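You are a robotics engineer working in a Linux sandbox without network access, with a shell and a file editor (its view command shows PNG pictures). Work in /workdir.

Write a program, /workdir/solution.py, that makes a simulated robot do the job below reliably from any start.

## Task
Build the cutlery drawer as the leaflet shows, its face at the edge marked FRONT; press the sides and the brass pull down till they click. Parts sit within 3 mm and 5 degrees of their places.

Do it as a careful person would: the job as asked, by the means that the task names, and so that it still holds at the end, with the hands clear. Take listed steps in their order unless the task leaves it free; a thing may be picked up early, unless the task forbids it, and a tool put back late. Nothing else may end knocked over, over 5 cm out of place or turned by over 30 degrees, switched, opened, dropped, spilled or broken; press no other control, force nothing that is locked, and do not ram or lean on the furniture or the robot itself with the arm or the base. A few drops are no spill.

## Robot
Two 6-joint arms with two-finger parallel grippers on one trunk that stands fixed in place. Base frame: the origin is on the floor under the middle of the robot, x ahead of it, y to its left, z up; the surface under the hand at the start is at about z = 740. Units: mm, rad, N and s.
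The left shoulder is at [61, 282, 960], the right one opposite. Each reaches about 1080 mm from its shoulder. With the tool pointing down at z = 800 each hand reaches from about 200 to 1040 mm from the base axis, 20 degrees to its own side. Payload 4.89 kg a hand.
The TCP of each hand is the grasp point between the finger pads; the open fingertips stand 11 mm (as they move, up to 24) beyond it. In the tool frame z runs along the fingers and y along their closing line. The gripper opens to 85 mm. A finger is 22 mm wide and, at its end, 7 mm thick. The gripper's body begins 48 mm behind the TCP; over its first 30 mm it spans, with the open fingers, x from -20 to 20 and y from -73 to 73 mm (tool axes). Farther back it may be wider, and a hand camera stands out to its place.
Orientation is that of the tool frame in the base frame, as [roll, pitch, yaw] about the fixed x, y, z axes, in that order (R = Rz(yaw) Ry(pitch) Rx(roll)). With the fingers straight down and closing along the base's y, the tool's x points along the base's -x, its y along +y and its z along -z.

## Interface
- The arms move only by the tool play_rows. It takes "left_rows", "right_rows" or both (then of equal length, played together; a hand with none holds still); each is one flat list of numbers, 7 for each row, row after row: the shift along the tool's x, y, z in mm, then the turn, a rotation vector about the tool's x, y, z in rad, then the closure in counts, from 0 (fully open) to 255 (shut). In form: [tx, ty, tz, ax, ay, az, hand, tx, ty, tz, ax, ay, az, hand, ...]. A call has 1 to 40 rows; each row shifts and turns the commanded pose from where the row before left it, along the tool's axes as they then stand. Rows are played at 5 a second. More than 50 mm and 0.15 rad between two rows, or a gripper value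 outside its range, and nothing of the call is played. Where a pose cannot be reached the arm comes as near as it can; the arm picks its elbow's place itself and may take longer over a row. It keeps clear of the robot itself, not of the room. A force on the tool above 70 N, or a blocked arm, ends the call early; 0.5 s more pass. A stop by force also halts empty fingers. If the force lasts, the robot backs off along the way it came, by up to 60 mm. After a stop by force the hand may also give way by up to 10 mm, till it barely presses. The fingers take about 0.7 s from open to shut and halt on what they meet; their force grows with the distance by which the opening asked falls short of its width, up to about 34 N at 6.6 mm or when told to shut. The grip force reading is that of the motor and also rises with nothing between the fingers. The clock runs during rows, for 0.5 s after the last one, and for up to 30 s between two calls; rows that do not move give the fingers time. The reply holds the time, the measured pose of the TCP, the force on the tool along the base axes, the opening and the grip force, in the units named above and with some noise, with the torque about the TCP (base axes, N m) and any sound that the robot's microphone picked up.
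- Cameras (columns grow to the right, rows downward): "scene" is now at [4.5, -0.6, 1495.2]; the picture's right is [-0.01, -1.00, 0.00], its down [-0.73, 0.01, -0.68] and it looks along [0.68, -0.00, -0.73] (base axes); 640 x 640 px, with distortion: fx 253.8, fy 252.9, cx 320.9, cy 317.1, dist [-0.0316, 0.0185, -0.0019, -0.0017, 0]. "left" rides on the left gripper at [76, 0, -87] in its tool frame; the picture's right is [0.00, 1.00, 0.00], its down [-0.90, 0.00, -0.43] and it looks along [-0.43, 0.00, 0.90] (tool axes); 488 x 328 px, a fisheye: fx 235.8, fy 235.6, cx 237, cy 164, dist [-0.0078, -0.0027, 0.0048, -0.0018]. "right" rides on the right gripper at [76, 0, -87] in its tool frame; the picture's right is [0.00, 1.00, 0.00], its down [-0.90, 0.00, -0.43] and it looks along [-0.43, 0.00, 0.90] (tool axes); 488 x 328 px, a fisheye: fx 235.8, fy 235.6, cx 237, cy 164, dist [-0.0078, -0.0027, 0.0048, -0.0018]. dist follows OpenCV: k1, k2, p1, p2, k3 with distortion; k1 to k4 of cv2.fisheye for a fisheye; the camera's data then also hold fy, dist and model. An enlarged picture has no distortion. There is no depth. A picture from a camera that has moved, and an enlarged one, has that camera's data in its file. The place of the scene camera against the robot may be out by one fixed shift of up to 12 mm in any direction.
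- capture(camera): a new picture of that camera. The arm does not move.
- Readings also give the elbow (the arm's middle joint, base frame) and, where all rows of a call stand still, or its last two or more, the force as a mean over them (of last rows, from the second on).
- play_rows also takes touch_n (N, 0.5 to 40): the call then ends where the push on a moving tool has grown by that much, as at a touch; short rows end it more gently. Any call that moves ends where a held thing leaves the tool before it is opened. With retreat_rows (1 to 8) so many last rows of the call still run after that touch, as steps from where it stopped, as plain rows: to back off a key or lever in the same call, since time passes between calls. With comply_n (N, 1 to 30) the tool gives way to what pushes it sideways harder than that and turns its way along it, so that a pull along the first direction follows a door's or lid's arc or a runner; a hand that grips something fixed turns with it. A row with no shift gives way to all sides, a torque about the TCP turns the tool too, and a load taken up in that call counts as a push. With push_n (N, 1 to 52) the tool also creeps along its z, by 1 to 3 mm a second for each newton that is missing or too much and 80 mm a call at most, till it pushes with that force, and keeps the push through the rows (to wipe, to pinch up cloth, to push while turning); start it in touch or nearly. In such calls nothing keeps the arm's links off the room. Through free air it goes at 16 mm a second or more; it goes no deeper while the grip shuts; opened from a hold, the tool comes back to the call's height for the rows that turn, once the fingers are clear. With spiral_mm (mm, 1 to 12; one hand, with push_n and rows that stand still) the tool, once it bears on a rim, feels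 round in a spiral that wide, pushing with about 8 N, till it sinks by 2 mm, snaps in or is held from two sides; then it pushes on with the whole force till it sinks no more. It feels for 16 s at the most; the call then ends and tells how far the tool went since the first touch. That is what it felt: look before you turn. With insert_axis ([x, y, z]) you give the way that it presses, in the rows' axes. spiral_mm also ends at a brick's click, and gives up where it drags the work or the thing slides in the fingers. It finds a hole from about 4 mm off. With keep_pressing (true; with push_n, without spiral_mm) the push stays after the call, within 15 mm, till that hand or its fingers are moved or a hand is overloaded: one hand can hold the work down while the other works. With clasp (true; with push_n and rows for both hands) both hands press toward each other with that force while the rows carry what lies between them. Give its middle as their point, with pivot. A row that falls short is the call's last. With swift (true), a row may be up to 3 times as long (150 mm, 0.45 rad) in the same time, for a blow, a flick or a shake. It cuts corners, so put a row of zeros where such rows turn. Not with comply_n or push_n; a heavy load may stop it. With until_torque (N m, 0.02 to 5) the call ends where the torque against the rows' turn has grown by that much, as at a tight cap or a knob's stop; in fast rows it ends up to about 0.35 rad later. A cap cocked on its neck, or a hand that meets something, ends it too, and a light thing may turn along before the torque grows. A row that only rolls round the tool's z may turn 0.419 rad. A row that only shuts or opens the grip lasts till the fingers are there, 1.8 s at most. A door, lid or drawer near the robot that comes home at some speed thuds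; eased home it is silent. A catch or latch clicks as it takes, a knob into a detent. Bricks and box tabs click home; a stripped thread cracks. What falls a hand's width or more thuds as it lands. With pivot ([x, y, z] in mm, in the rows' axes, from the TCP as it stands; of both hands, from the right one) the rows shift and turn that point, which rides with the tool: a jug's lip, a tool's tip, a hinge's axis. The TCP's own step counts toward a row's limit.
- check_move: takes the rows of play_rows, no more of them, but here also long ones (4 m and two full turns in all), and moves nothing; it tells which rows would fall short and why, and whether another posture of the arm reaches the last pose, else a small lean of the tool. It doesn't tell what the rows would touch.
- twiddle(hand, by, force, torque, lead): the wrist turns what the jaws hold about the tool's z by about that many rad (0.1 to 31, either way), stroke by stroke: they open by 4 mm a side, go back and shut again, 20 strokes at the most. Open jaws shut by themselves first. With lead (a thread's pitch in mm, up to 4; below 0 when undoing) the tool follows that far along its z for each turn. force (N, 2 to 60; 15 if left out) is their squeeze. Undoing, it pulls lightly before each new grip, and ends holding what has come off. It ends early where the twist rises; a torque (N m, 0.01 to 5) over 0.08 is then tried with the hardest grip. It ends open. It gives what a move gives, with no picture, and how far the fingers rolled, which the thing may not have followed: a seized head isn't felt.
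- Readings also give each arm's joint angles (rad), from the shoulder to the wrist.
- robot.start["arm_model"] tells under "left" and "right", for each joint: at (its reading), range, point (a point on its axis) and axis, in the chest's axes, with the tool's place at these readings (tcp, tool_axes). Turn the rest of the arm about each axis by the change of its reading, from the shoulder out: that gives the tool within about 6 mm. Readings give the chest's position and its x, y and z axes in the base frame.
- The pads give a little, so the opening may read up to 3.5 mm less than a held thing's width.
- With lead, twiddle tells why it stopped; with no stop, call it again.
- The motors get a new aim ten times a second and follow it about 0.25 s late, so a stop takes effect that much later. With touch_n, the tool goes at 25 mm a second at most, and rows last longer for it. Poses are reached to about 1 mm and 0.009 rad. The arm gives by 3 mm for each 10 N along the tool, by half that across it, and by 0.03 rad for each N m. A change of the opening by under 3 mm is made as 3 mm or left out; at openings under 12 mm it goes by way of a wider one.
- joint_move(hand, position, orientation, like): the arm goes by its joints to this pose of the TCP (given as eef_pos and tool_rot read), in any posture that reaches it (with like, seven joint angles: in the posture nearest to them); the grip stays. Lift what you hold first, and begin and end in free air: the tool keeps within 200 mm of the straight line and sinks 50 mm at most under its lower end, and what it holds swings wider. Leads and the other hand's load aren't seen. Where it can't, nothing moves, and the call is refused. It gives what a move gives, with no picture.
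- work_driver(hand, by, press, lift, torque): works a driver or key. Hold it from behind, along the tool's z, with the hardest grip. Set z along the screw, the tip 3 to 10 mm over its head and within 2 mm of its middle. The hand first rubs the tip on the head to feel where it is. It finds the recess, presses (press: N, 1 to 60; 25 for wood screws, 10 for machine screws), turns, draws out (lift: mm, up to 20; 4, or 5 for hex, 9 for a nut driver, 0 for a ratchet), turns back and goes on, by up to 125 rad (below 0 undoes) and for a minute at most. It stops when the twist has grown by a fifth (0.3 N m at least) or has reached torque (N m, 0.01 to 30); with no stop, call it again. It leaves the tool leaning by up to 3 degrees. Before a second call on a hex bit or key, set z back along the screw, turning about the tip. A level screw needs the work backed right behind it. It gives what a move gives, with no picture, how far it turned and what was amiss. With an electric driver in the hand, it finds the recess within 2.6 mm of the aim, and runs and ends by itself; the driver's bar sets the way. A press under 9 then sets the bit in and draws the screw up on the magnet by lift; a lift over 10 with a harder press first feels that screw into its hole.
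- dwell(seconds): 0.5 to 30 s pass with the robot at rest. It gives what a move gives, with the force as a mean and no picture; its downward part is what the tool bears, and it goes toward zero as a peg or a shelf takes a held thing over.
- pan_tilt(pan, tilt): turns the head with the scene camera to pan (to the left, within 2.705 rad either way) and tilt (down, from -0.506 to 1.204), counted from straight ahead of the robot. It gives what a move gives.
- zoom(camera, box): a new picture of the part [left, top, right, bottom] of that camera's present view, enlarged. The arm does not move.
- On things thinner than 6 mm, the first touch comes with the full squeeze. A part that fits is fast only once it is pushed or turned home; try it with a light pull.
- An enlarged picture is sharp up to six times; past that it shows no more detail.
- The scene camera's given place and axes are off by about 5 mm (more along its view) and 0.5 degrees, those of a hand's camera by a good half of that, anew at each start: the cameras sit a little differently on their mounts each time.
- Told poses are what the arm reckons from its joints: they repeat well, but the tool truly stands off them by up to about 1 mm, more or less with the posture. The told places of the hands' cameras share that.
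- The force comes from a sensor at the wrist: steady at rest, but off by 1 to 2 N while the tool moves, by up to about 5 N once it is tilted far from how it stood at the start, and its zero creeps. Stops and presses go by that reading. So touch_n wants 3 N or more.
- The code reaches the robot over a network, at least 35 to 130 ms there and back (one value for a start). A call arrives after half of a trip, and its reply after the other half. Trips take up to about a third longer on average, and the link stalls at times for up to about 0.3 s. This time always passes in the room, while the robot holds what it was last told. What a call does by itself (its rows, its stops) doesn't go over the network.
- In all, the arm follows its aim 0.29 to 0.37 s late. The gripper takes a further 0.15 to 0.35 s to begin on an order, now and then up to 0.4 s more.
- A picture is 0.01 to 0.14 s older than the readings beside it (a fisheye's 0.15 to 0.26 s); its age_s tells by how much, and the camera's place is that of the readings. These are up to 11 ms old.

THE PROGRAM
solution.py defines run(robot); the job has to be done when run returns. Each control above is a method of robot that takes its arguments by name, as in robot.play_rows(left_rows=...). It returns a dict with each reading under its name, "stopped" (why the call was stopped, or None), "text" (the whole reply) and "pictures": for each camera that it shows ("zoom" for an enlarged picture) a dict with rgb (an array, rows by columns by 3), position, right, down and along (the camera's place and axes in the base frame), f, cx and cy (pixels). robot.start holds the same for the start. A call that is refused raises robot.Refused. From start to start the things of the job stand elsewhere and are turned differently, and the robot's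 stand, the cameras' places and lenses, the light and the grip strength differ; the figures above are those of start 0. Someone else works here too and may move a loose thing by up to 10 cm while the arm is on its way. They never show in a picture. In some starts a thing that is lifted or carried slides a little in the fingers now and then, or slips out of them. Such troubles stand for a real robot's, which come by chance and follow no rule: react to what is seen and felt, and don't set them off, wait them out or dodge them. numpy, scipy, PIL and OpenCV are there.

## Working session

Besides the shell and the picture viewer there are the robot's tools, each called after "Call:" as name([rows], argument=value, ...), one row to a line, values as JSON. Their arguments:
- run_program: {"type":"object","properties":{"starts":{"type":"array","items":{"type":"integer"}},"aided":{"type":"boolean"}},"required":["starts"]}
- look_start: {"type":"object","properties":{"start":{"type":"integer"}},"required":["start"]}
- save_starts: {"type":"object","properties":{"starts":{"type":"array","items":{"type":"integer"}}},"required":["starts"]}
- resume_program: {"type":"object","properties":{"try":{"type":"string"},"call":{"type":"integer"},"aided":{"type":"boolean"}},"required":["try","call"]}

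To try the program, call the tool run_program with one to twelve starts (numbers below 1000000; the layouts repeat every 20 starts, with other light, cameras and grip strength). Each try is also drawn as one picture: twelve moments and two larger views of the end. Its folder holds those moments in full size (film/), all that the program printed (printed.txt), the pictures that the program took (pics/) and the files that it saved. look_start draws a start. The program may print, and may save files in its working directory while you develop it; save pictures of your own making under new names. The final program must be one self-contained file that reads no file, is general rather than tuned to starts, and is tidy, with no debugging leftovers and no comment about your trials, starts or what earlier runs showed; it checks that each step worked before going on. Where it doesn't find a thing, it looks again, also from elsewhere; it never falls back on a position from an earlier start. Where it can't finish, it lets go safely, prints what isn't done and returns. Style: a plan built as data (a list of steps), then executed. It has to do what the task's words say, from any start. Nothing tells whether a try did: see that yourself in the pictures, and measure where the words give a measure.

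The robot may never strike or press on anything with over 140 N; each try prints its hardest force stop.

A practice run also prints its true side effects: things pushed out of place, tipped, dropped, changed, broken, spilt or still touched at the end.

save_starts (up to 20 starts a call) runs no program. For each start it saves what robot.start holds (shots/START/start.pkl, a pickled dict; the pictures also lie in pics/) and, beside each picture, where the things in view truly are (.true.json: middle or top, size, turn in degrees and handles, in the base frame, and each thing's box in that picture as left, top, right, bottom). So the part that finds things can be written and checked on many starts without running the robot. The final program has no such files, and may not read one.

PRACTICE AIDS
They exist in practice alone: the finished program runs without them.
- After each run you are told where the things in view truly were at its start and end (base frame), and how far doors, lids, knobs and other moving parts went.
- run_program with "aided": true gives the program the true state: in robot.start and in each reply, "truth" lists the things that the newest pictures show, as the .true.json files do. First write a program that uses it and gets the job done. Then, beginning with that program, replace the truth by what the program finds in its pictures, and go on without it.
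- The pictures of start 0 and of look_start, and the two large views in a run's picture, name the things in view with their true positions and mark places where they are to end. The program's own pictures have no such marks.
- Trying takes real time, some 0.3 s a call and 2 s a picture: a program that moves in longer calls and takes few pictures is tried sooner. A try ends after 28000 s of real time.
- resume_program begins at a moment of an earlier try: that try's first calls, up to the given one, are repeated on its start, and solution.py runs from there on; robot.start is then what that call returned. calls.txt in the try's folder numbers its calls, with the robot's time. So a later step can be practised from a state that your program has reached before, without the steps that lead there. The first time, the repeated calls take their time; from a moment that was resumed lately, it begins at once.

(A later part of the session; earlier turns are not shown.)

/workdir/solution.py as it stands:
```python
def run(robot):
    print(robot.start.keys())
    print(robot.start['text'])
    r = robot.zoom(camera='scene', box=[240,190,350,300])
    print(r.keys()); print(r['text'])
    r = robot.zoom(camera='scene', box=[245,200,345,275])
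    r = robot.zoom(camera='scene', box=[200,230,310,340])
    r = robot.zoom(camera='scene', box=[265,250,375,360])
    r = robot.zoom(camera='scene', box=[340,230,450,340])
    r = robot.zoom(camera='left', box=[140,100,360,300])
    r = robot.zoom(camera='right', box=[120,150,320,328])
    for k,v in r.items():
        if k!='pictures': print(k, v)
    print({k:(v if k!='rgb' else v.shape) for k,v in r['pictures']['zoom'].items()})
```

View /workdir/runs/002_start0/film.png

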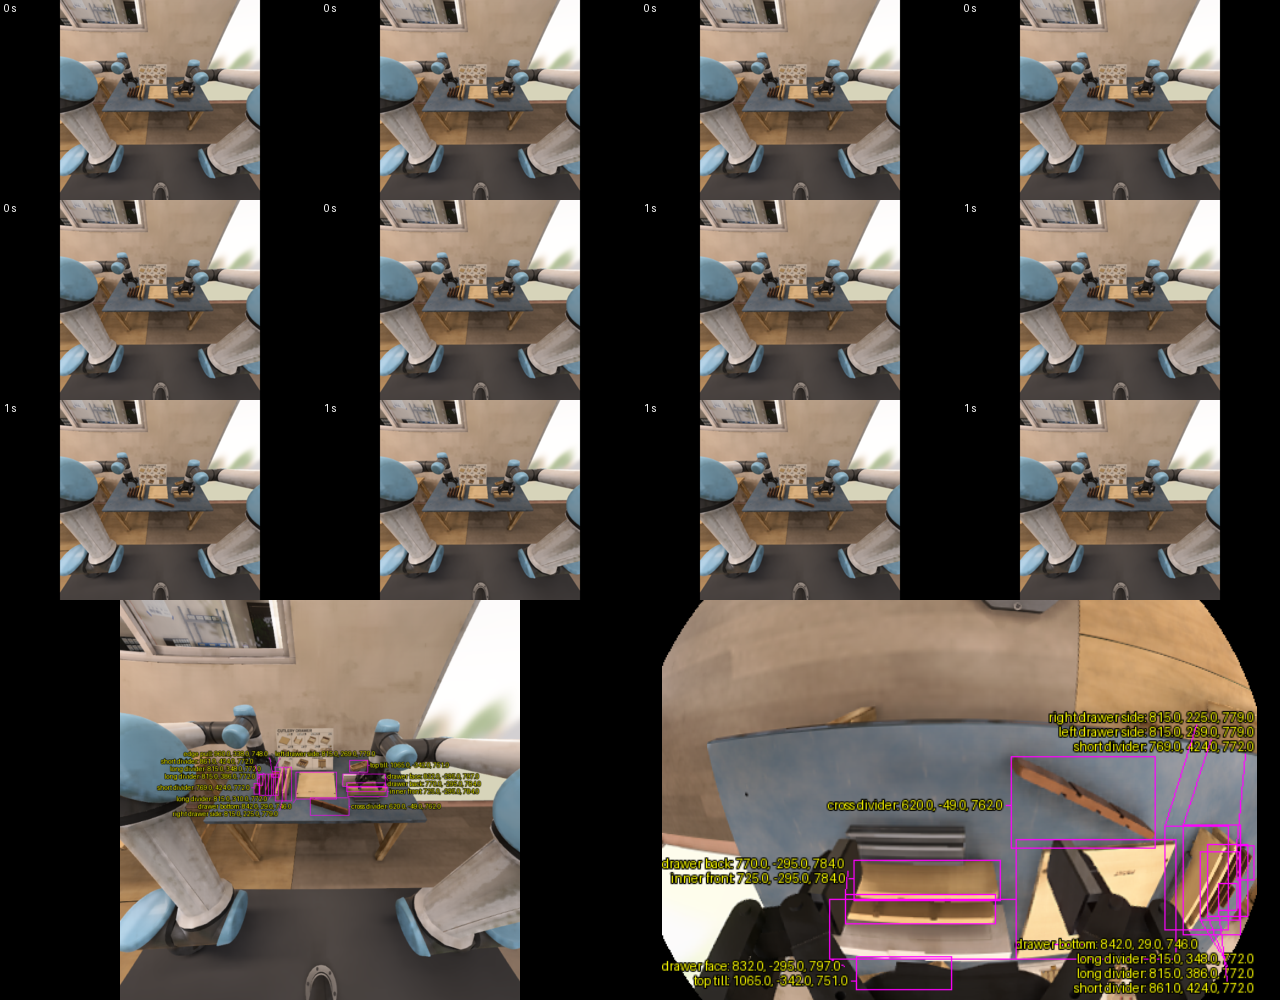

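View /workdir/runs/002_start0/pics/002_zoom.png

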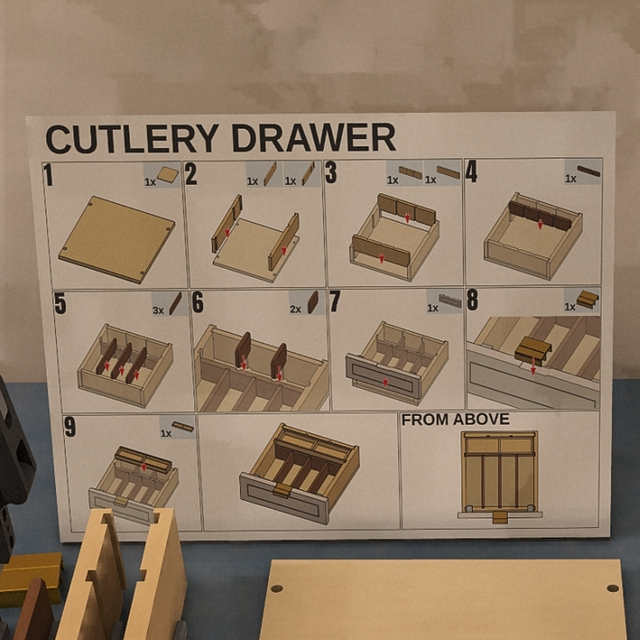

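View /workdir/runs/002_start0/pics/003_zoom.png

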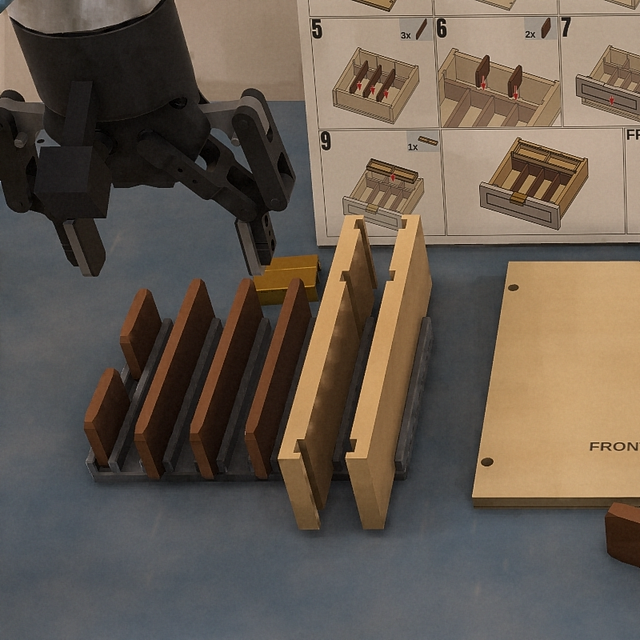

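View /workdir/runs/002_start0/pics/004_zoom.png

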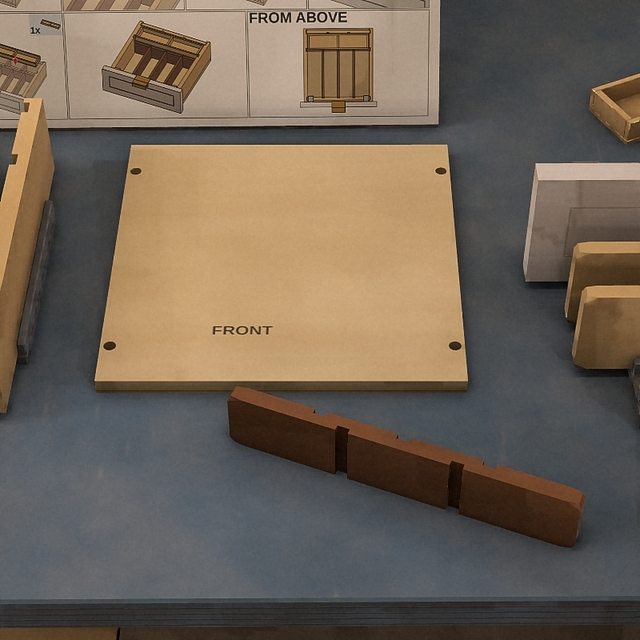

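View /workdir/runs/002_start0/pics/005_zoom.png

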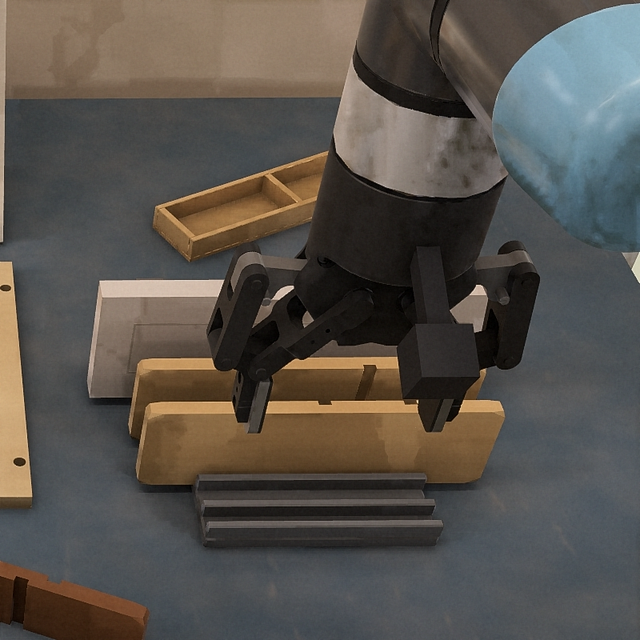

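```bash
cd /workdir; python3 -c "
import json,pickle
for s in range(20):
    d=json.load(open(f'shots/{s}/pics/000_scene.true.json'))
    st=pickle.load(open(f'shots/{s}/start.pkl','rb'))
    print('---',s, st['left_eef_pos'], st['right_eef_pos'], st['chest position'], st['head pan, tilt'], st['pictures']['scene']['position'])
    for t in d['things']:
        print('  ',t['name'],t['centre'],t['size'] if s<4 else '',t['yaw'],t['foot_top_z'])
"
```

```text
--- 0 [662.0, 291.7, 997.2] [546.1, -231.2, 984.2] [0.0, -0.1, 960.0] [-0.007, 0.817] [ 4.5000e+00 -6.0000e-01  1.4952e+03]
   drawer bottom [842.0, 29.0, 746.0] [260.0, 270.0, 12.0] -90.0 [740.0, 752.0]
   inner front [725.0, -295.0, 784.0] [241.0, 12.0, 68.0] -90.0 [750.0, 818.0]
   drawer back [770.0, -295.0, 784.0] [241.0, 12.0, 68.0] -90.0 [750.0, 818.0]
   cross divider [620.0, -49.0, 762.0] [241.0, 12.0, 45.0] 67.0 [740.0, 785.0]
   long divider [815.0, 310.0, 772.0] [176.0, 8.0, 45.0] 0.0 [750.0, 795.0]
   long divider [815.0, 348.0, 772.0] [176.0, 8.0, 45.0] 0.0 [750.0, 795.0]
   long divider [815.0, 386.0, 772.0] [176.0, 8.0, 45.0] 0.0 [750.0, 795.0]
   short divider [769.0, 424.0, 772.0] [60.0, 8.0, 45.0] 0.0 [750.0, 795.0]
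   short divider [861.0, 424.0, 772.0] [60.0, 8.0, 45.0] 0.0 [750.0, 795.0]
   drawer face [832.0, -295.0, 797.0] [290.0, 42.0, 95.0] -90.0 [750.0, 845.0]
   top till [1065.0, -342.0, 751.0] [228.0, 56.0, 22.0] -63.0 [740.0, 762.0]
   left drawer side [815.0, 269.0, 779.0] [14.0, 270.0, 77.0] -90.0 [741.0, 818.0]
   right drawer side [815.0, 225.0, 779.0] [14.0, 270.0, 77.0] -90.0 [741.0, 818.0]
   edge pull [960.0, 338.0, 748.0] [50.0, 42.0, 16.0] 96.0 [740.0, 756.0]
--- 1 [379.5, 640.7, 1043.0] [566.0, -179.1, 1081.2] [-0.2, 0.1, 960.0] [0.049, 0.578] [  15.9    4.9 1518.2]
   drawer bottom [852.0, 54.0, 746.0] [260.0, 270.0, 12.0] 90.0 [740.0, 752.0]
   inner front [775.0, -245.0, 784.0] [241.0, 12.0, 68.0] -90.0 [750.0, 818.0]
   drawer back [820.0, -245.0, 784.0] [241.0, 12.0, 68.0] -90.0 [750.0, 818.0]
   cross divider [660.0, -167.0, 762.0] [241.0, 12.0, 45.0] -74.0 [740.0, 785.0]
   long divider [865.0, 360.0, 772.0] [176.0, 8.0, 45.0] 0.0 [750.0, 795.0]
   long divider [865.0, 398.0, 772.0] [176.0, 8.0, 45.0] 0.0 [750.0, 795.0]
   long divider [865.0, 436.0, 772.0] [176.0, 8.0, 45.0] 0.0 [750.0, 795.0]
   short divider [819.0, 474.0, 772.0] [60.0, 8.0, 45.0] 0.0 [750.0, 795.0]
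   short divider [911.0, 474.0, 772.0] [60.0, 8.0, 45.0] 0.0 [750.0, 795.0]
   drawer face [882.0, -245.0, 797.0] [290.0, 42.0, 95.0] -90.0 [750.0, 845.0]
   top till [1107.0, -232.0, 751.0] [228.0, 56.0, 22.0] 157.0 [740.0, 762.0]
   left drawer side [865.0, 319.0, 779.0] [14.0, 270.0, 77.0] -90.0 [741.0, 818.0]
   right drawer side [865.0, 275.0, 779.0] [14.0, 270.0, 77.0] -90.0 [741.0, 818.0]
   edge pull [1070.0, 344.0, 748.0] [50.0, 42.0, 16.0] -2.0 [740.0, 756.0]
--- 2 [618.2, 81.8, 1015.8] [663.7, -369.0, 1025.1] [-0.0, 0.1, 959.9] [-0.175, 0.831] [   2.2  -15.5 1493.9]
   drawer bottom [630.0, -107.0, 746.0] [260.0, 270.0, 12.0] -8.0 [740.0, 752.0]
   inner front [675.0, -445.0, 784.0] [241.0, 12.0, 68.0] -90.0 [750.0, 818.0]
   drawer back [720.0, -445.0, 784.0] [241.0, 12.0, 68.0] -90.0 [750.0, 818.0]
   cross divider [545.0, -435.0, 762.0] [241.0, 12.0, 45.0] 107.0 [740.0, 785.0]
   long divider [765.0, 160.0, 772.0] [176.0, 8.0, 45.0] 0.0 [750.0, 795.0]
   long divider [765.0, 198.0, 772.0] [176.0, 8.0, 45.0] 0.0 [750.0, 795.0]
   long divider [765.0, 236.0, 772.0] [176.0, 8.0, 45.0] 0.0 [750.0, 795.0]
   short divider [719.0, 274.0, 772.0] [60.0, 8.0, 45.0] 0.0 [750.0, 795.0]
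   short divider [811.0, 274.0, 772.0] [60.0, 8.0, 45.0] 0.0 [750.0, 795.0]
   drawer face [782.0, -445.0, 797.0] [290.0, 42.0, 95.0] -90.0 [750.0, 845.0]
   top till [1009.0, -401.0, 751.0] [228.0, 56.0, 22.0] -19.0 [740.0, 762.0]
   left drawer side [765.0, 119.0, 779.0] [14.0, 270.0, 77.0] -90.0 [741.0, 818.0]
   right drawer side [765.0, 75.0, 779.0] [14.0, 270.0, 77.0] -90.0 [741.0, 818.0]
   edge pull [863.0, -85.0, 748.0] [50.0, 42.0, 16.0] -108.0 [740.0, 756.0]
--- 3 [665.8, 326.6, 1051.9] [685.4, -355.8, 1029.2] [-0.0, -0.1, 959.9] [0.037, 0.599] [  15.2    3.7 1516.2]
   drawer bottom [888.0, -49.0, 746.0] [260.0, 270.0, 12.0] 178.0 [740.0, 752.0]
   inner front [775.0, -395.0, 784.0] [241.0, 12.0, 68.0] -90.0 [750.0, 818.0]
   drawer back [820.0, -395.0, 784.0] [241.0, 12.0, 68.0] -90.0 [750.0, 818.0]
   cross divider [667.0, -134.0, 762.0] [241.0, 12.0, 45.0] -117.0 [740.0, 785.0]
   long divider [865.0, 210.0, 772.0] [176.0, 8.0, 45.0] 0.0 [750.0, 795.0]
   long divider [865.0, 248.0, 772.0] [176.0, 8.0, 45.0] 0.0 [750.0, 795.0]
   long divider [865.0, 286.0, 772.0] [176.0, 8.0, 45.0] 0.0 [750.0, 795.0]
   short divider [819.0, 324.0, 772.0] [60.0, 8.0, 45.0] 0.0 [750.0, 795.0]
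   short divider [911.0, 324.0, 772.0] [60.0, 8.0, 45.0] 0.0 [750.0, 795.0]
   drawer face [882.0, -395.0, 797.0] [290.0, 42.0, 95.0] -90.0 [750.0, 845.0]
   top till [1106.0, -342.0, 751.0] [228.0, 56.0, 22.0] 36.0 [740.0, 762.0]
   left drawer side [865.0, 169.0, 779.0] [14.0, 270.0, 77.0] -90.0 [741.0, 818.0]
   right drawer side [865.0, 125.0, 779.0] [14.0, 270.0, 77.0] -90.0 [741.0, 818.0]
   edge pull [861.0, 440.0, 748.0] [50.0, 42.0, 16.0] -165.0 [740.0, 756.0]
--- 4 [413.5, 576.2, 984.5] [642.8, -345.8, 978.6] [-0.2, -0.2, 959.9] [-0.173, 0.674] [  10.7  -16.8 1508.7]
   drawer bottom [834.0, -102.0, 746.0]  -92.0 [740.0, 752.0]
   inner front [775.0, -445.0, 784.0]  -90.0 [750.0, 818.0]
   drawer back [820.0, -445.0, 784.0]  -90.0 [750.0, 818.0]
   cross divider [864.0, -257.0, 762.0]  -4.0 [740.0, 785.0]
   long divider [865.0, 160.0, 772.0]  0.0 [750.0, 795.0]
   long divider [865.0, 198.0, 772.0]  0.0 [750.0, 795.0]
   long divider [865.0, 236.0, 772.0]  0.0 [750.0, 795.0]
   short divider [819.0, 274.0, 772.0]  0.0 [750.0, 795.0]
   short divider [911.0, 274.0, 772.0]  0.0 [750.0, 795.0]
   drawer face [936.0, -435.0, 787.0]  93.0 [740.0, 835.0]
   top till [1025.0, -521.0, 751.0]  -87.0 [740.0, 762.0]
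   left drawer side [865.0, 119.0, 779.0]  -90.0 [741.0, 818.0]
   right drawer side [865.0, 75.0, 779.0]  -90.0 [741.0, 818.0]
   edge pull [873.0, 357.0, 748.0]  84.0 [740.0, 756.0]
--- 5 [620.0, 242.8, 1049.1] [593.6, -268.8, 1050.9] [0.1, -0.0, 960.0] [-0.065, 0.819] [   4.1   -5.9 1495.1]
   drawer bottom [804.0, -21.0, 746.0]  -87.0 [740.0, 752.0]
   inner front [675.0, -345.0, 784.0]  -90.0 [750.0, 818.0]
   drawer back [720.0, -345.0, 784.0]  -90.0 [750.0, 818.0]
   cross divider [535.0, -127.0, 762.0]  87.0 [740.0, 785.0]
   long divider [765.0, 260.0, 772.0]  0.0 [750.0, 795.0]
   long divider [765.0, 298.0, 772.0]  0.0 [750.0, 795.0]
   long divider [765.0, 336.0, 772.0]  0.0 [750.0, 795.0]
   short divider [719.0, 374.0, 772.0]  0.0 [750.0, 795.0]
   short divider [811.0, 374.0, 772.0]  0.0 [750.0, 795.0]
   drawer face [782.0, -345.0, 797.0]  -90.0 [750.0, 845.0]
   top till [935.0, -387.0, 751.0]  158.0 [740.0, 762.0]
   left drawer side [765.0, 219.0, 779.0]  -90.0 [741.0, 818.0]
   right drawer side [765.0, 175.0, 779.0]  -90.0 [741.0, 818.0]
   edge pull [956.0, 201.0, 748.0]  111.0 [740.0, 756.0]
--- 6 [577.1, 256.2, 1039.4] [564.0, -244.2, 1069.8] [0.1, 0.1, 960.0] [-0.002, 0.962] [-5.1000e+00 -1.0000e-01  1.4828e+03]
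   drawer bottom [772.0, -73.0, 746.0]  -83.0 [740.0, 752.0]
   inner front [675.0, -395.0, 784.0]  -90.0 [750.0, 818.0]
   drawer back [720.0, -395.0, 784.0]  -90.0 [750.0, 818.0]
   cross divider [616.0, -174.0, 772.0]  -145.0 [740.0, 804.0]
   long divider [765.0, 210.0, 772.0]  0.0 [750.0, 795.0]
   long divider [765.0, 248.0, 772.0]  0.0 [750.0, 795.0]
   long divider [765.0, 286.0, 772.0]  0.0 [750.0, 795.0]
   short divider [719.0, 324.0, 772.0]  0.0 [750.0, 795.0]
   short divider [811.0, 324.0, 772.0]  0.0 [750.0, 795.0]
   drawer face [782.0, -395.0, 797.0]  -90.0 [750.0, 845.0]
   top till [941.0, -440.0, 751.0]  -94.0 [740.0, 762.0]
   left drawer side [765.0, 169.0, 779.0]  -90.0 [741.0, 818.0]
   right drawer side [765.0, 125.0, 779.0]  -90.0 [741.0, 818.0]
   edge pull [1011.0, 216.0, 748.0]  98.0 [740.0, 756.0]
--- 7 [557.4, 318.2, 995.7] [595.6, -138.0, 982.8] [0.0, 0.0, 959.9] [0.11, 0.684] [  11.    10.7 1507.6]
   drawer bottom [609.0, 91.0, 746.0]  -90.0 [740.0, 752.0]
   inner front [625.0, -245.0, 784.0]  -90.0 [750.0, 818.0]
   drawer back [670.0, -245.0, 784.0]  -90.0 [750.0, 818.0]
   cross divider [599.0, -78.0, 762.0]  -169.0 [740.0, 785.0]
   long divider [715.0, 360.0, 772.0]  0.0 [750.0, 795.0]
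   long divider [715.0, 398.0, 772.0]  0.0 [750.0, 795.0]
   long divider [715.0, 436.0, 772.0]  0.0 [750.0, 795.0]
   short divider [669.0, 474.0, 772.0]  0.0 [750.0, 795.0]
   short divider [761.0, 474.0, 772.0]  0.0 [750.0, 795.0]
   drawer face [732.0, -245.0, 797.0]  -90.0 [750.0, 845.0]
   top till [832.0, -288.0, 751.0]  90.0 [740.0, 762.0]
   left drawer side [715.0, 319.0, 779.0]  -90.0 [741.0, 818.0]
   right drawer side [715.0, 275.0, 779.0]  -90.0 [741.0, 818.0]
   edge pull [838.0, 11.0, 748.0]  152.0 [740.0, 756.0]
--- 8 [667.6, 275.3, 1077.5] [603.0, -300.2, 987.6] [-0.1, -0.2, 960.1] [-0.131, 0.744] [   7.8  -12.4 1501.9]
   drawer bottom [694.0, -77.0, 746.0]  99.0 [740.0, 752.0]
   inner front [725.0, -395.0, 784.0]  -90.0 [750.0, 818.0]
   drawer back [770.0, -395.0, 784.0]  -90.0 [750.0, 818.0]
   cross divider [726.0, -234.0, 762.0]  -179.0 [740.0, 785.0]
   long divider [815.0, 210.0, 772.0]  0.0 [750.0, 795.0]
   long divider [815.0, 248.0, 772.0]  0.0 [750.0, 795.0]
   long divider [815.0, 286.0, 772.0]  0.0 [750.0, 795.0]
   short divider [769.0, 324.0, 772.0]  0.0 [750.0, 795.0]
   short divider [861.0, 324.0, 772.0]  0.0 [750.0, 795.0]
   drawer face [898.0, -395.0, 787.0]  87.0 [740.0, 835.0]
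   top till [1068.0, -407.0, 751.0]  96.0 [740.0, 762.0]
   left drawer side [815.0, 169.0, 779.0]  -90.0 [741.0, 818.0]
   right drawer side [815.0, 125.0, 779.0]  -90.0 [741.0, 818.0]
   edge pull [920.0, -75.0, 748.0]  -153.0 [740.0, 756.0]
--- 9 [604.7, 409.4, 992.4] [647.8, -188.6, 1066.4] [0.1, 0.0, 959.8] [0.066, 0.665] [  12.3    6.5 1509.5]
   drawer bottom [689.0, 104.0, 746.0]  -94.0 [740.0, 752.0]
   inner front [625.0, -245.0, 784.0]  -90.0 [750.0, 818.0]
   drawer back [670.0, -245.0, 784.0]  -90.0 [750.0, 818.0]
   cross divider [692.0, 50.0, 774.0]  167.0 [752.0, 797.0]
   long divider [715.0, 360.0, 772.0]  0.0 [750.0, 795.0]
   long divider [715.0, 398.0, 772.0]  0.0 [750.0, 795.0]
   long divider [715.0, 436.0, 772.0]  0.0 [750.0, 795.0]
   short divider [669.0, 474.0, 772.0]  0.0 [750.0, 795.0]
   short divider [761.0, 474.0, 772.0]  0.0 [750.0, 795.0]
   drawer face [732.0, -245.0, 797.0]  -90.0 [750.0, 845.0]
   top till [891.0, -259.0, 751.0]  -109.0 [740.0, 762.0]
   left drawer side [715.0, 319.0, 779.0]  -90.0 [741.0, 818.0]
   right drawer side [715.0, 275.0, 779.0]  -90.0 [741.0, 818.0]
   edge pull [1008.0, 349.0, 748.0]  148.0 [740.0, 756.0]
--- 10 [573.0, 261.8, 1041.7] [531.8, -177.6, 1031.7] [-0.0, -0.3, 960.0] [0.01, 0.721] [9.8000e+00 9.0000e-01 1.5042e+03]
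   drawer bottom [736.0, 31.0, 746.0]  93.0 [740.0, 752.0]
   inner front [625.0, -295.0, 784.0]  -90.0 [750.0, 818.0]
   drawer back [670.0, -295.0, 784.0]  -90.0 [750.0, 818.0]
   cross divider [508.0, -86.0, 762.0]  63.0 [740.0, 785.0]
   long divider [715.0, 310.0, 772.0]  0.0 [750.0, 795.0]
   long divider [715.0, 348.0, 772.0]  0.0 [750.0, 795.0]
   long divider [715.0, 386.0, 772.0]  0.0 [750.0, 795.0]
   short divider [669.0, 424.0, 772.0]  0.0 [750.0, 795.0]
   short divider [761.0, 424.0, 772.0]  0.0 [750.0, 795.0]
   drawer face [732.0, -295.0, 797.0]  -90.0 [750.0, 845.0]
   top till [864.0, -386.0, 751.0]  -105.0 [740.0, 762.0]
   left drawer side [715.0, 269.0, 779.0]  -90.0 [741.0, 818.0]
   right drawer side [715.0, 225.0, 779.0]  -90.0 [741.0, 818.0]
   edge pull [973.0, 335.0, 748.0]  -147.0 [740.0, 756.0]
--- 11 [598.9, 279.9, 1028.2] [534.5, -169.4, 1024.4] [0.1, -0.1, 959.9] [0.045, 0.749] [   8.3    4.3 1501.5]
   drawer bottom [701.0, 65.0, 746.0]  -83.0 [740.0, 752.0]
   inner front [625.0, -245.0, 784.0]  -90.0 [750.0, 818.0]
   drawer back [670.0, -245.0, 784.0]  -90.0 [750.0, 818.0]
   cross divider [516.0, -213.0, 762.0]  -130.0 [740.0, 785.0]
   long divider [715.0, 360.0, 772.0]  0.0 [750.0, 795.0]
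   long divider [715.0, 398.0, 772.0]  0.0 [750.0, 795.0]
   long divider [715.0, 436.0, 772.0]  0.0 [750.0, 795.0]
   short divider [669.0, 474.0, 772.0]  0.0 [750.0, 795.0]
   short divider [761.0, 474.0, 772.0]  0.0 [750.0, 795.0]
   drawer face [732.0, -245.0, 797.0]  -90.0 [750.0, 845.0]
   top till [961.0, -244.0, 751.0]  -86.0 [740.0, 762.0]
   left drawer side [715.0, 319.0, 779.0]  -90.0 [741.0, 818.0]
   right drawer side [715.0, 275.0, 779.0]  -90.0 [741.0, 818.0]
   edge pull [968.0, 450.0, 748.0]  -26.0 [740.0, 756.0]
--- 12 [552.3, 94.9, 1052.2] [669.0, -434.6, 978.1] [0.1, 0.1, 960.0] [-0.147, 0.827] [   2.9  -13.2 1494.2]
   drawer bottom [629.0, -112.0, 746.0]  178.0 [740.0, 752.0]
   inner front [625.0, -445.0, 784.0]  -90.0 [750.0, 818.0]
   drawer back [670.0, -445.0, 784.0]  -90.0 [750.0, 818.0]
   cross divider [519.0, -386.0, 762.0]  58.0 [740.0, 785.0]
   long divider [715.0, 160.0, 772.0]  0.0 [750.0, 795.0]
   long divider [715.0, 198.0, 772.0]  0.0 [750.0, 795.0]
   long divider [715.0, 236.0, 772.0]  0.0 [750.0, 795.0]
   short divider [669.0, 274.0, 772.0]  0.0 [750.0, 795.0]
   short divider [761.0, 274.0, 772.0]  0.0 [750.0, 795.0]
   drawer face [732.0, -445.0, 797.0]  -90.0 [750.0, 845.0]
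   top till [883.0, -400.0, 751.0]  91.0 [740.0, 762.0]
   left drawer side [715.0, 119.0, 779.0]  -90.0 [741.0, 818.0]
   right drawer side [715.0, 75.0, 779.0]  -90.0 [741.0, 818.0]
   edge pull [840.0, 349.0, 748.0]  -9.0 [740.0, 756.0]
--- 13 [411.1, 601.9, 984.0] [514.3, -223.9, 1062.8] [-0.0, -0.0, 959.9] [-0.024, 0.707] [  10.5   -2.3 1505.4]
   drawer bottom [804.0, -12.0, 746.0]  84.0 [740.0, 752.0]
   inner front [775.0, -345.0, 784.0]  -90.0 [750.0, 818.0]
   drawer back [820.0, -345.0, 784.0]  -90.0 [750.0, 818.0]
   cross divider [651.0, -299.0, 762.0]  -62.0 [740.0, 785.0]
   long divider [865.0, 260.0, 772.0]  0.0 [750.0, 795.0]
   long divider [865.0, 298.0, 772.0]  0.0 [750.0, 795.0]
   long divider [865.0, 336.0, 772.0]  0.0 [750.0, 795.0]
   short divider [819.0, 374.0, 772.0]  0.0 [750.0, 795.0]
   short divider [911.0, 374.0, 772.0]  0.0 [750.0, 795.0]
   drawer face [882.0, -345.0, 797.0]  -90.0 [750.0, 845.0]
   top till [1017.0, -411.0, 751.0]  64.0 [740.0, 762.0]
   left drawer side [865.0, 219.0, 779.0]  -90.0 [741.0, 818.0]
   right drawer side [865.0, 175.0, 779.0]  -90.0 [741.0, 818.0]
   edge pull [950.0, 460.0, 748.0]  -65.0 [740.0, 756.0]
--- 14 [546.3, 123.2, 1085.6] [571.8, -380.0, 1040.6] [-0.1, 0.1, 959.9] [-0.129, 0.637] [  12.9  -12.8 1512.4]
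   drawer bottom [754.0, -78.0, 746.0]  -95.0 [740.0, 752.0]
   inner front [725.0, -395.0, 784.0]  -90.0 [750.0, 818.0]
   drawer back [770.0, -395.0, 784.0]  -90.0 [750.0, 818.0]
   cross divider [611.0, -333.0, 746.0]  103.0 [740.0, 752.0]
   long divider [815.0, 210.0, 772.0]  0.0 [750.0, 795.0]
   long divider [815.0, 248.0, 772.0]  0.0 [750.0, 795.0]
   long divider [815.0, 286.0, 772.0]  0.0 [750.0, 795.0]
   short divider [769.0, 324.0, 772.0]  0.0 [750.0, 795.0]
   short divider [861.0, 324.0, 772.0]  0.0 [750.0, 795.0]
   drawer face [832.0, -395.0, 797.0]  -90.0 [750.0, 845.0]
   top till [928.0, -402.0, 751.0]  -81.0 [740.0, 762.0]
   left drawer side [815.0, 169.0, 779.0]  -90.0 [741.0, 818.0]
   right drawer side [815.0, 125.0, 779.0]  -90.0 [741.0, 818.0]
   edge pull [1039.0, 317.0, 748.0]  -20.0 [740.0, 756.0]
--- 15 [637.7, 264.9, 986.9] [530.9, -302.5, 1032.7] [0.1, 0.0, 960.1] [-0.024, 0.717] [   9.9   -2.3 1504.4]
   drawer bottom [783.0, -29.0, 746.0]  -100.0 [740.0, 752.0]
   inner front [725.0, -345.0, 784.0]  -90.0 [750.0, 818.0]
   drawer back [770.0, -345.0, 784.0]  -90.0 [750.0, 818.0]
   cross divider [617.0, -324.0, 762.0]  -93.0 [740.0, 785.0]
   long divider [815.0, 260.0, 772.0]  0.0 [750.0, 795.0]
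   long divider [815.0, 298.0, 772.0]  0.0 [750.0, 795.0]
   long divider [815.0, 336.0, 772.0]  0.0 [750.0, 795.0]
   short divider [769.0, 374.0, 772.0]  0.0 [750.0, 795.0]
   short divider [861.0, 374.0, 772.0]  0.0 [750.0, 795.0]
   drawer face [832.0, -345.0, 797.0]  -90.0 [750.0, 845.0]
   top till [986.0, -425.0, 751.0]  53.0 [740.0, 762.0]
   left drawer side [815.0, 219.0, 779.0]  -90.0 [741.0, 818.0]
   right drawer side [815.0, 175.0, 779.0]  -90.0 [741.0, 818.0]
   edge pull [635.0, 302.0, 748.0]  -104.0 [740.0, 756.0]
--- 16 [532.6, 174.5, 1059.7] [522.4, -294.1, 1081.4] [0.1, 0.0, 960.1] [-0.049, 0.894] [-5.0000e-01 -4.2000e+00  1.4884e+03]
   drawer bottom [708.0, -55.0, 746.0]  -87.0 [740.0, 752.0]
   inner front [625.0, -395.0, 784.0]  -90.0 [750.0, 818.0]
   drawer back [670.0, -395.0, 784.0]  -90.0 [750.0, 818.0]
   cross divider [580.0, -395.0, 772.0]  -90.0 [750.0, 795.0]
   long divider [715.0, 210.0, 772.0]  0.0 [750.0, 795.0]
   long divider [715.0, 248.0, 772.0]  0.0 [750.0, 795.0]
   long divider [715.0, 286.0, 772.0]  0.0 [750.0, 795.0]
   short divider [669.0, 324.0, 772.0]  0.0 [750.0, 795.0]
   short divider [761.0, 324.0, 772.0]  0.0 [750.0, 795.0]
   drawer face [732.0, -395.0, 797.0]  -90.0 [750.0, 845.0]
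   top till [838.0, -354.0, 751.0]  -110.0 [740.0, 762.0]
   left drawer side [715.0, 169.0, 779.0]  -90.0 [741.0, 818.0]
   right drawer side [715.0, 125.0, 779.0]  -90.0 [741.0, 818.0]
   edge pull [775.0, 401.0, 748.0]  86.0 [740.0, 756.0]
--- 17 [609.2, 197.1, 1049.4] [529.3, -275.2, 1055.4] [-0.0, -0.0, 959.8] [-0.19, 0.937] [  -5.   -15.7 1484.7]
   drawer bottom [806.0, 4.0, 746.0]  93.0 [740.0, 752.0]
   inner front [725.0, -345.0, 784.0]  -90.0 [750.0, 818.0]
   drawer back [770.0, -345.0, 784.0]  -90.0 [750.0, 818.0]
   cross divider [787.0, -172.0, 762.0]  -179.0 [740.0, 785.0]
   long divider [815.0, 260.0, 772.0]  0.0 [750.0, 795.0]
   long divider [815.0, 298.0, 772.0]  0.0 [750.0, 795.0]
   long divider [815.0, 336.0, 772.0]  0.0 [750.0, 795.0]
   short divider [769.0, 374.0, 772.0]  0.0 [750.0, 795.0]
   short divider [861.0, 374.0, 772.0]  0.0 [750.0, 795.0]
   drawer face [832.0, -345.0, 797.0]  -90.0 [750.0, 845.0]
   top till [1002.0, -367.0, 751.0]  -158.0 [740.0, 762.0]
   left drawer side [815.0, 219.0, 779.0]  -90.0 [741.0, 818.0]
   right drawer side [815.0, 175.0, 779.0]  -90.0 [741.0, 818.0]
   edge pull [1100.0, 312.0, 748.0]  -172.0 [740.0, 756.0]
--- 18 [569.9, 332.7, 1037.0] [612.9, -180.8, 1064.9] [0.1, 0.0, 960.1] [0.026, 0.937] [  -3.5    2.1 1484.7]
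   drawer bottom [673.0, 20.0, 746.0]  -3.0 [740.0, 752.0]
   inner front [625.0, -295.0, 784.0]  -90.0 [750.0, 818.0]
   drawer back [670.0, -295.0, 784.0]  -90.0 [750.0, 818.0]
   cross divider [477.0, -164.0, 762.0]  -101.0 [740.0, 785.0]
   long divider [715.0, 310.0, 772.0]  0.0 [750.0, 795.0]
   long divider [715.0, 348.0, 772.0]  0.0 [750.0, 795.0]
   long divider [715.0, 386.0, 772.0]  0.0 [750.0, 795.0]
   short divider [669.0, 424.0, 772.0]  0.0 [750.0, 795.0]
   short divider [761.0, 424.0, 772.0]  0.0 [750.0, 795.0]
   drawer face [732.0, -295.0, 797.0]  -90.0 [750.0, 845.0]
   top till [956.0, -303.0, 751.0]  133.0 [740.0, 762.0]
   left drawer side [715.0, 269.0, 779.0]  -90.0 [741.0, 818.0]
   right drawer side [715.0, 225.0, 779.0]  -90.0 [741.0, 818.0]
   edge pull [877.0, 378.0, 748.0]  -34.0 [740.0, 756.0]
--- 19 [695.6, 390.8, 988.3] [661.4, -210.1, 1051.3] [-0.1, -0.1, 959.9] [0.017, 0.85] [   2.4    1.5 1492.3]
   drawer bottom [733.0, 29.0, 746.0]  -175.0 [740.0, 752.0]
   inner front [625.0, -295.0, 784.0]  -90.0 [750.0, 818.0]
   drawer back [670.0, -295.0, 784.0]  -90.0 [750.0, 818.0]
   cross divider [518.0, -118.0, 762.0]  -121.0 [740.0, 785.0]
   long divider [715.0, 310.0, 772.0]  0.0 [750.0, 795.0]
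   long divider [715.0, 348.0, 772.0]  0.0 [750.0, 795.0]
   long divider [715.0, 386.0, 772.0]  0.0 [750.0, 795.0]
   short divider [669.0, 424.0, 772.0]  0.0 [750.0, 795.0]
   short divider [761.0, 424.0, 772.0]  0.0 [750.0, 795.0]
   drawer face [732.0, -295.0, 797.0]  -90.0 [750.0, 845.0]
   top till [926.0, -271.0, 751.0]  26.0 [740.0, 762.0]
   left drawer side [715.0, 269.0, 779.0]  -90.0 [741.0, 818.0]
   right drawer side [715.0, 225.0, 779.0]  -90.0 [741.0, 818.0]
   edge pull [958.0, 444.0, 748.0]  11.0 [740.0, 756.0]
```

```bash
cd /workdir; python3 -c "
import pickle,cv2,numpy as np
ims=[]
for s in range(20):
    st=pickle.load(open(f'shots/{s}/start.pkl','rb'))
    im=st['pictures']['scene']['rgb'][170:400,150:490,::-1].copy()
    cv2.putText(im,str(s),(5,20),0,0.7,(0,0,255),2)
    ims.append(im)
m=np.vstack([np.hstack(ims[i*4:i*4+4]) for i in range(5)])
cv2.imwrite('pics/all.png',m)
"
```

```text
(no output)
```

View /workdir/pics/all.png

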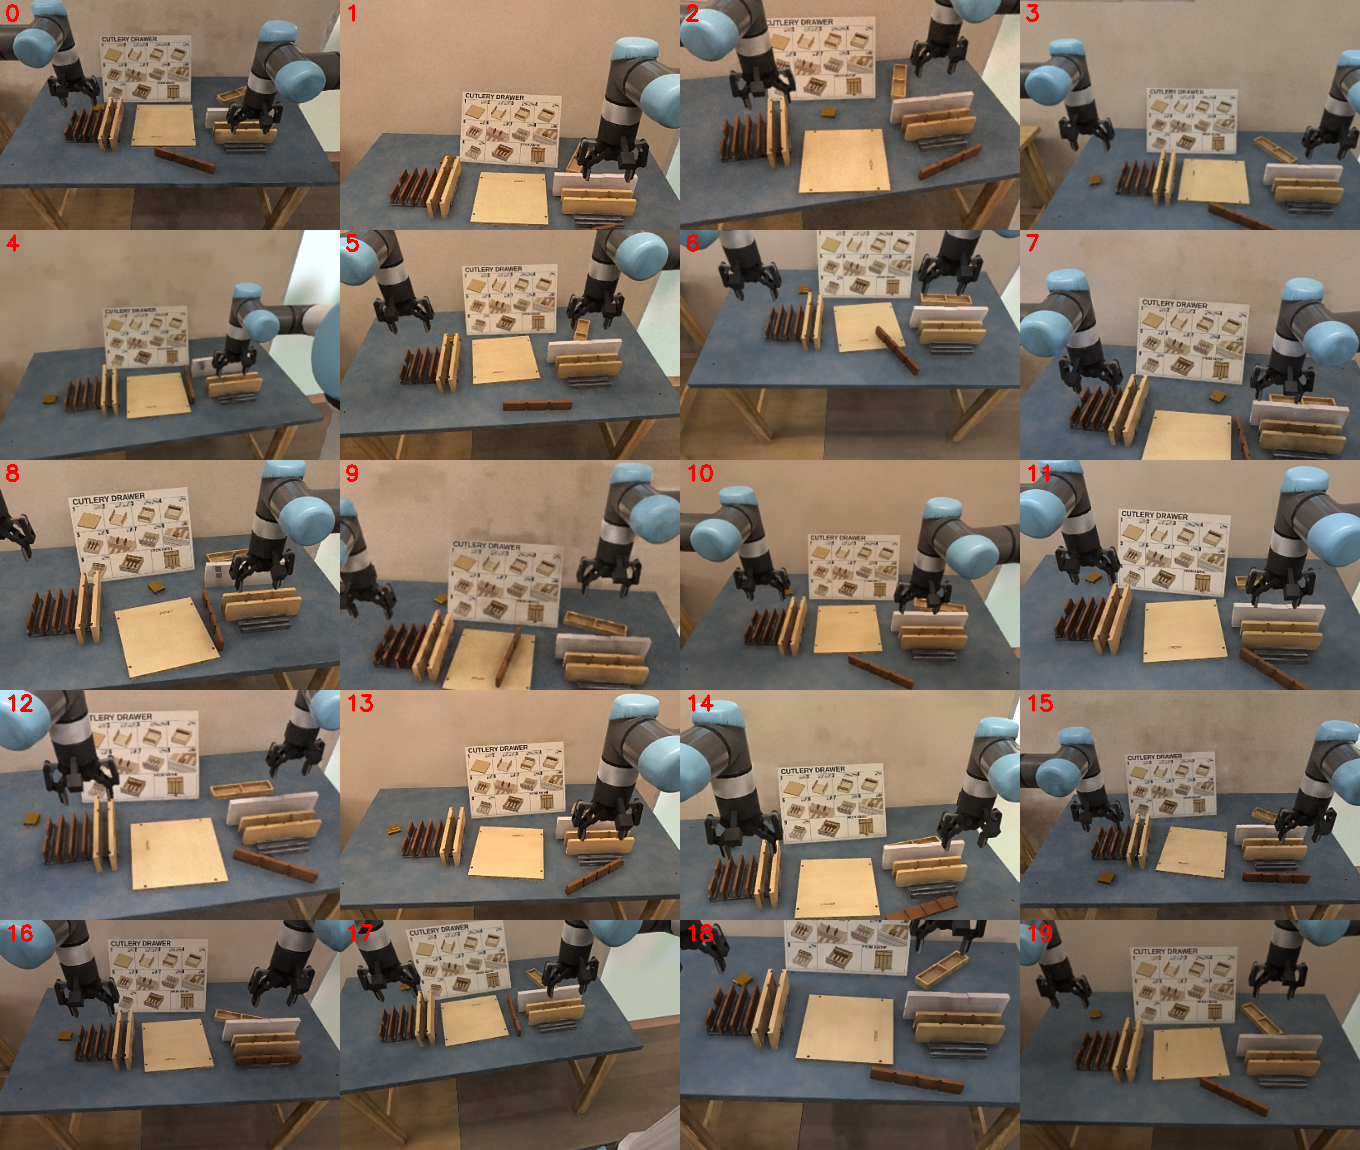

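```bash
mkdir -p /workdir/dev && cd /workdir && cat > dev/lib0.py <<'EOF'
import time
import numpy as np, cv2
from scipy.spatial.transform import Rotation as Rot
def Rz(a): return Rot.from_euler('z',a).as_matrix()
def Ry(a): return Rot.from_euler('y',a).as_matrix()
def Rx(a): return Rot.from_euler('x',a).as_matrix()
DOWN=np.diag([-1.,1,-1])
def down(yaw=0,tilt=0): return Rz(np.radians(yaw))@Ry(-np.radians(tilt))@DOWN
class Bot:
    def __init__(s,robot):
        s.r=robot; s.last=dict(robot.start); s.grip={'left':0,'right':0}
    def pose(s,h):
        return np.array(s.last[h+'_eef_pos']),Rot.from_euler('xyz',s.last[h+'_tool_rot']).as_matrix()
    def upd(s,r):
        s.last.update({k:v for k,v in r.items()}); return r
    def rows(s,h,p,R,step=45,rstep=0.14,frm=None):
        p0,R0=frm or s.pose(h)
        if R is None: R=R0
        p=np.array(p,float)
        rv=Rot.from_matrix(R0.T@R).as_rotvec()
        n=int(max(1,np.ceil(np.linalg.norm(p-p0)/step),np.ceil(np.linalg.norm(rv)/rstep)))
        out=[]
        for i in range(n):
            Ri=R0@Rot.from_rotvec(rv*i/n).as_matrix()
            out.append([*(Ri.T@(p-p0)/n),*(rv/n),s.grip[h]])
        return out
    def play(s,h,rows,**k):
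        r=None
        for i in range(0,len(rows),40):
            r=s.upd(s.r.play_rows(**{h+'_rows':[float(x) for row in rows[i:i+40] for x in row]},**k))
            if r['stopped']: print('STOPPED',r['stopped']); break
        return r
    def go(s,h,p,R=None,step=45,**k):
        return s.play(h,s.rows(h,p,R,step),**k)
    def setgrip(s,h,g):
        s.grip[h]=g
        return s.play(h,[[0,0,0,0,0,0,g]])
    def campose(s,h,target,dist,yaw,tilt):
        R=down(yaw,tilt)
        along=R@np.array([-0.43,0,0.903])
        c=np.array(target)-along*dist
        return c-R@np.array([76,0,-87]),R
    def proj(s,h,P):
        p,R=s.pose(h)
        q=R.T@(np.array(P)-p)-np.array([76,0,-87])
        c=np.array([q[1],-0.903*q[0]-0.43*q[2],-0.43*q[0]+0.903*q[2]])
        th=np.arctan2(np.hypot(c[0],c[1]),c[2]); r=np.hypot(c[0],c[1])+1e-9
        return np.array([237+235.8*th*c[0]/r,164+235.8*th*c[1]/r])
    def zoom(s,h,P,half):
        u=s.proj(h,P)
        return s.r.zoom(camera=h,box=[int(max(0,u[0]-half)),int(max(0,u[1]-half)),int(min(488,u[0]+half)),int(min(328,u[1]+half))])
EOF
cat dev/lib0.py > solution.py; cat >> solution.py <<'EOF'
def run(robot):
    b=Bot(robot)
    t=time.time()
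    r=b.go('right',[500,-450,1050],down(0))
    print(time.time()-t, r['text'], r['pictures'].keys())
    r=b.go('left',[800,100,1030],down(0,60))
    print(time.time()-t, r['text'])
    r=robot.capture(camera='left')
    print(time.time()-t)
    for x in (110,200,290):
        for y in (40,130):
            robot.zoom(camera='left',box=[x-50,y,x+60,y+110])
    print(time.time()-t)
    r=robot.zoom(camera='scene',box=[250,205,300,255])
EOF
```

```text
(no output)
```

Call:
run_program(starts=[0])

```text
start 0: the program ran to its end; ended at 6 s after 10 calls; force stops 0; side effects: none; picture: runs/003_start0/film.png
truly, at the start (base frame, mm): drawer bottom middle [842.0, 29.0, 746.0], turned -90.0 degrees; inner front middle [725.0, -295.0, 784.0], turned -90.0 degrees; drawer back middle [770.0, -295.0, 784.0], turned -90.0 degrees; cross divider middle [620.0, -49.0, 762.0], turned 67.0 degrees; long divider middle [815.0, 310.0, 772.0], turned 0.0 degrees; long divider middle [815.0, 348.0, 772.0], turned 0.0 degrees; long divider middle [815.0, 386.0, 772.0], turned 0.0 degrees; short divider middle [769.0, 424.0, 772.0], turned 0.0 degrees; short divider middle [861.0, 424.0, 772.0], turned 0.0 degrees; drawer face middle [832.0, -295.0, 797.0], turned -90.0 degrees; top till middle [1065.0, -342.0, 751.0], turned -63.0 degrees; left drawer side middle [815.0, 269.0, 779.0], turned -90.0 degrees; right drawer side middle [815.0, 225.0, 779.0], turned -90.0 degrees; edge pull middle [960.0, 338.0, 748.0], turned 96.0 degrees
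truly, at the end (base frame, mm): drawer bottom middle [842.0, 29.0, 746.0], turned -90.0 degrees; inner front middle [725.0, -295.0, 784.0], turned -90.0 degrees; drawer back middle [770.0, -295.0, 784.0], turned -90.0 degrees; cross divider middle [620.0, -49.0, 762.0], turned 67.0 degrees; long divider middle [815.0, 310.0, 772.0], turned 0.0 degrees; long divider middle [815.0, 348.0, 772.0], turned 0.0 degrees; long divider middle [815.0, 386.0, 772.0], turned 0.0 degrees; short divider middle [769.0, 424.0, 772.0], turned 0.0 degrees; short divider middle [861.0, 424.0, 772.0], turned 0.0 degrees; drawer face middle [832.0, -295.0, 797.0], turned -90.0 degrees; top till middle [1065.0, -342.0, 751.0], turned -63.0 degrees; left drawer side middle [815.0, 269.0, 779.0], turned -90.0 degrees; right drawer side middle [815.0, 225.0, 779.0], turned -90.0 degrees; edge pull middle [960.0, 338.0, 748.0], turned 96.0 degrees; leaflet middle [1107.0, 113.0, 873.0], turned -90.0 degrees
1.2234208583831787 time_s: 1.9
left_eef_pos: [662.0, 291.6, 997.3]
left_tool_rot: [-3.142, 0.0, 3.14]
left_force: [0.2, 0.2, 0.2]
left_moment: [-0.01, 0.04, 0.0]
left_gripper_width: 85.2
left_grasp_force: 0.1
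left_joint angles: [-0.01, 0.309, 0.0, 1.588, 1.897, 1.571, -0.01]
left_elbow: [189.0, 413.9, 1365.1]
right_eef_pos: [499.5, -450.3, 1049.6]
right_tool_rot: [3.138, 0.002, -3.141]
right_force: [-0.2, 0.7, -0.1]
right_moment: [-0.09, -0.03, -0.01]
right_gripper_width: 85.2
right_grasp_force: 0.1
right_joint angles: [-0.379, -0.147, 0.0, 1.946, 1.799, 1.567, -0.379]
right_elbow: [5.1, -390.1, 1380.0]
right joints allow a turn about the tool's z of: [3.316, -2.618]
chest position: [0.0, -0.1, 960.0]
chest axes: [[1.0, -0.0001, 0.0], [0.0001, 1.0, 0.0], [0.0, 0.0, 1.0]]
head pan, tilt: [-0.007, 0.817] dict_keys([])
2.744502067565918 time_s: 4.5
left_eef_pos: [799.4, 100.4, 1030.2]
left_tool_rot: [3.142, 1.044, -3.14]
left_force: [-0.3, 0.3, 1.7]
left_moment: [0.04, 0.2, -0.02]
left_gripper_width: 85.2
left_grasp_force: 0.1
left_joint angles: [0.325, 0.609, 0.0, 1.625, 3.255, 1.852, 0.169]
left_elbow: [289.0, 336.0, 1307.9]
right_eef_pos: [499.8, -450.3, 1049.5]
right_tool_rot: [-3.141, 0.0, 3.14]
right_force: [0.0, 0.9, 0.6]
right_moment: [-0.15, -0.01, 0.0]
right_gripper_width: 85.2
right_grasp_force: 0.1
right_joint angles: [-0.377, -0.145, 0.0, 1.944, 1.799, 1.571, -0.375]
right_elbow: [4.9, -390.9, 1381.2]
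left joints allow a turn about the tool's z of: [3.142, -2.793]
chest position: [0.0, -0.1, 960.0]
chest axes: [[1.0, -0.0001, 0.0], [0.0001, 1.0, 0.0], [0.0, 0.0, 1.0]]
head pan, tilt: [-0.007, 0.817]
3.4114315509796143
6.503457069396973
```

```bash
cd /workdir; cat > dev/mont.py <<'EOF'
import sys,cv2,numpy as np,os
def mont(files,out,cols=3,W=None):
    ims=[cv2.imread(f) for f in files]
    H=max(i.shape[0] for i in ims); Wd=max(i.shape[1] for i in ims)
    o=[]
    for f,i in zip(files,ims):
        c=np.zeros((H,Wd,3),np.uint8); c[:i.shape[0],:i.shape[1]]=i
        cv2.putText(c,os.path.basename(f)[:-4],(3,14),0,0.45,(0,255,0),1)
        o.append(c)
    while len(o)%cols: o.append(np.zeros_like(o[0]))
    m=np.vstack([np.hstack(o[i:i+cols]) for i in range(0,len(o),cols)])
    if W: m=cv2.resize(m,None,fx=W/m.shape[1],fy=W/m.shape[1],interpolation=cv2.INTER_AREA)
    cv2.imwrite(out,m)
if __name__=='__main__':
    mont(sys.argv[2:],'/workdir/pics/m.png',int(sys.argv[1]))
EOF
python3 dev/mont.py 3 runs/003_start0/pics/00{2,4,6,3,5,7,1}_*.png
```

```text
[ WARN:0@0.013] global loadsave.cpp:275 findDecoder imread_('runs/003_start0/pics/002_*.png'): can't open/read file: check file path/integrity
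[ WARN:0@0.055] global loadsave.cpp:275 findDecoder imread_('runs/003_start0/pics/007_*.png'): can't open/read file: check file path/integrity
[ WARN:0@0.055] global loadsave.cpp:275 findDecoder imread_('runs/003_start0/pics/001_*.png'): can't open/read file: check file path/integrity
Traceback (most recent call last):
  File "/workdir/dev/mont.py", line 15, in <module>
    mont(sys.argv[2:],'/workdir/pics/m.png',int(sys.argv[1]))
    ~~~~^^^^^^^^^^^^^^^^^^^^^^^^^^^^^^^^^^^^^^^^^^^^^^^^^^^^^
  File "/workdir/dev/mont.py", line 4, in mont
    H=max(i.shape[0] for i in ims); Wd=max(i.shape[1] for i in ims)
  File "/workdir/dev/mont.py", line 4, in <genexpr>
    H=max(i.shape[0] for i in ims); Wd=max(i.shape[1] for i in ims)
          ^^^^^^^
AttributeError: 'NoneType' object has no attribute 'shape'
```

View /workdir/pics/m.png

```text
The path /workdir/pics/m.png does not exist. Please provide a valid path.
```

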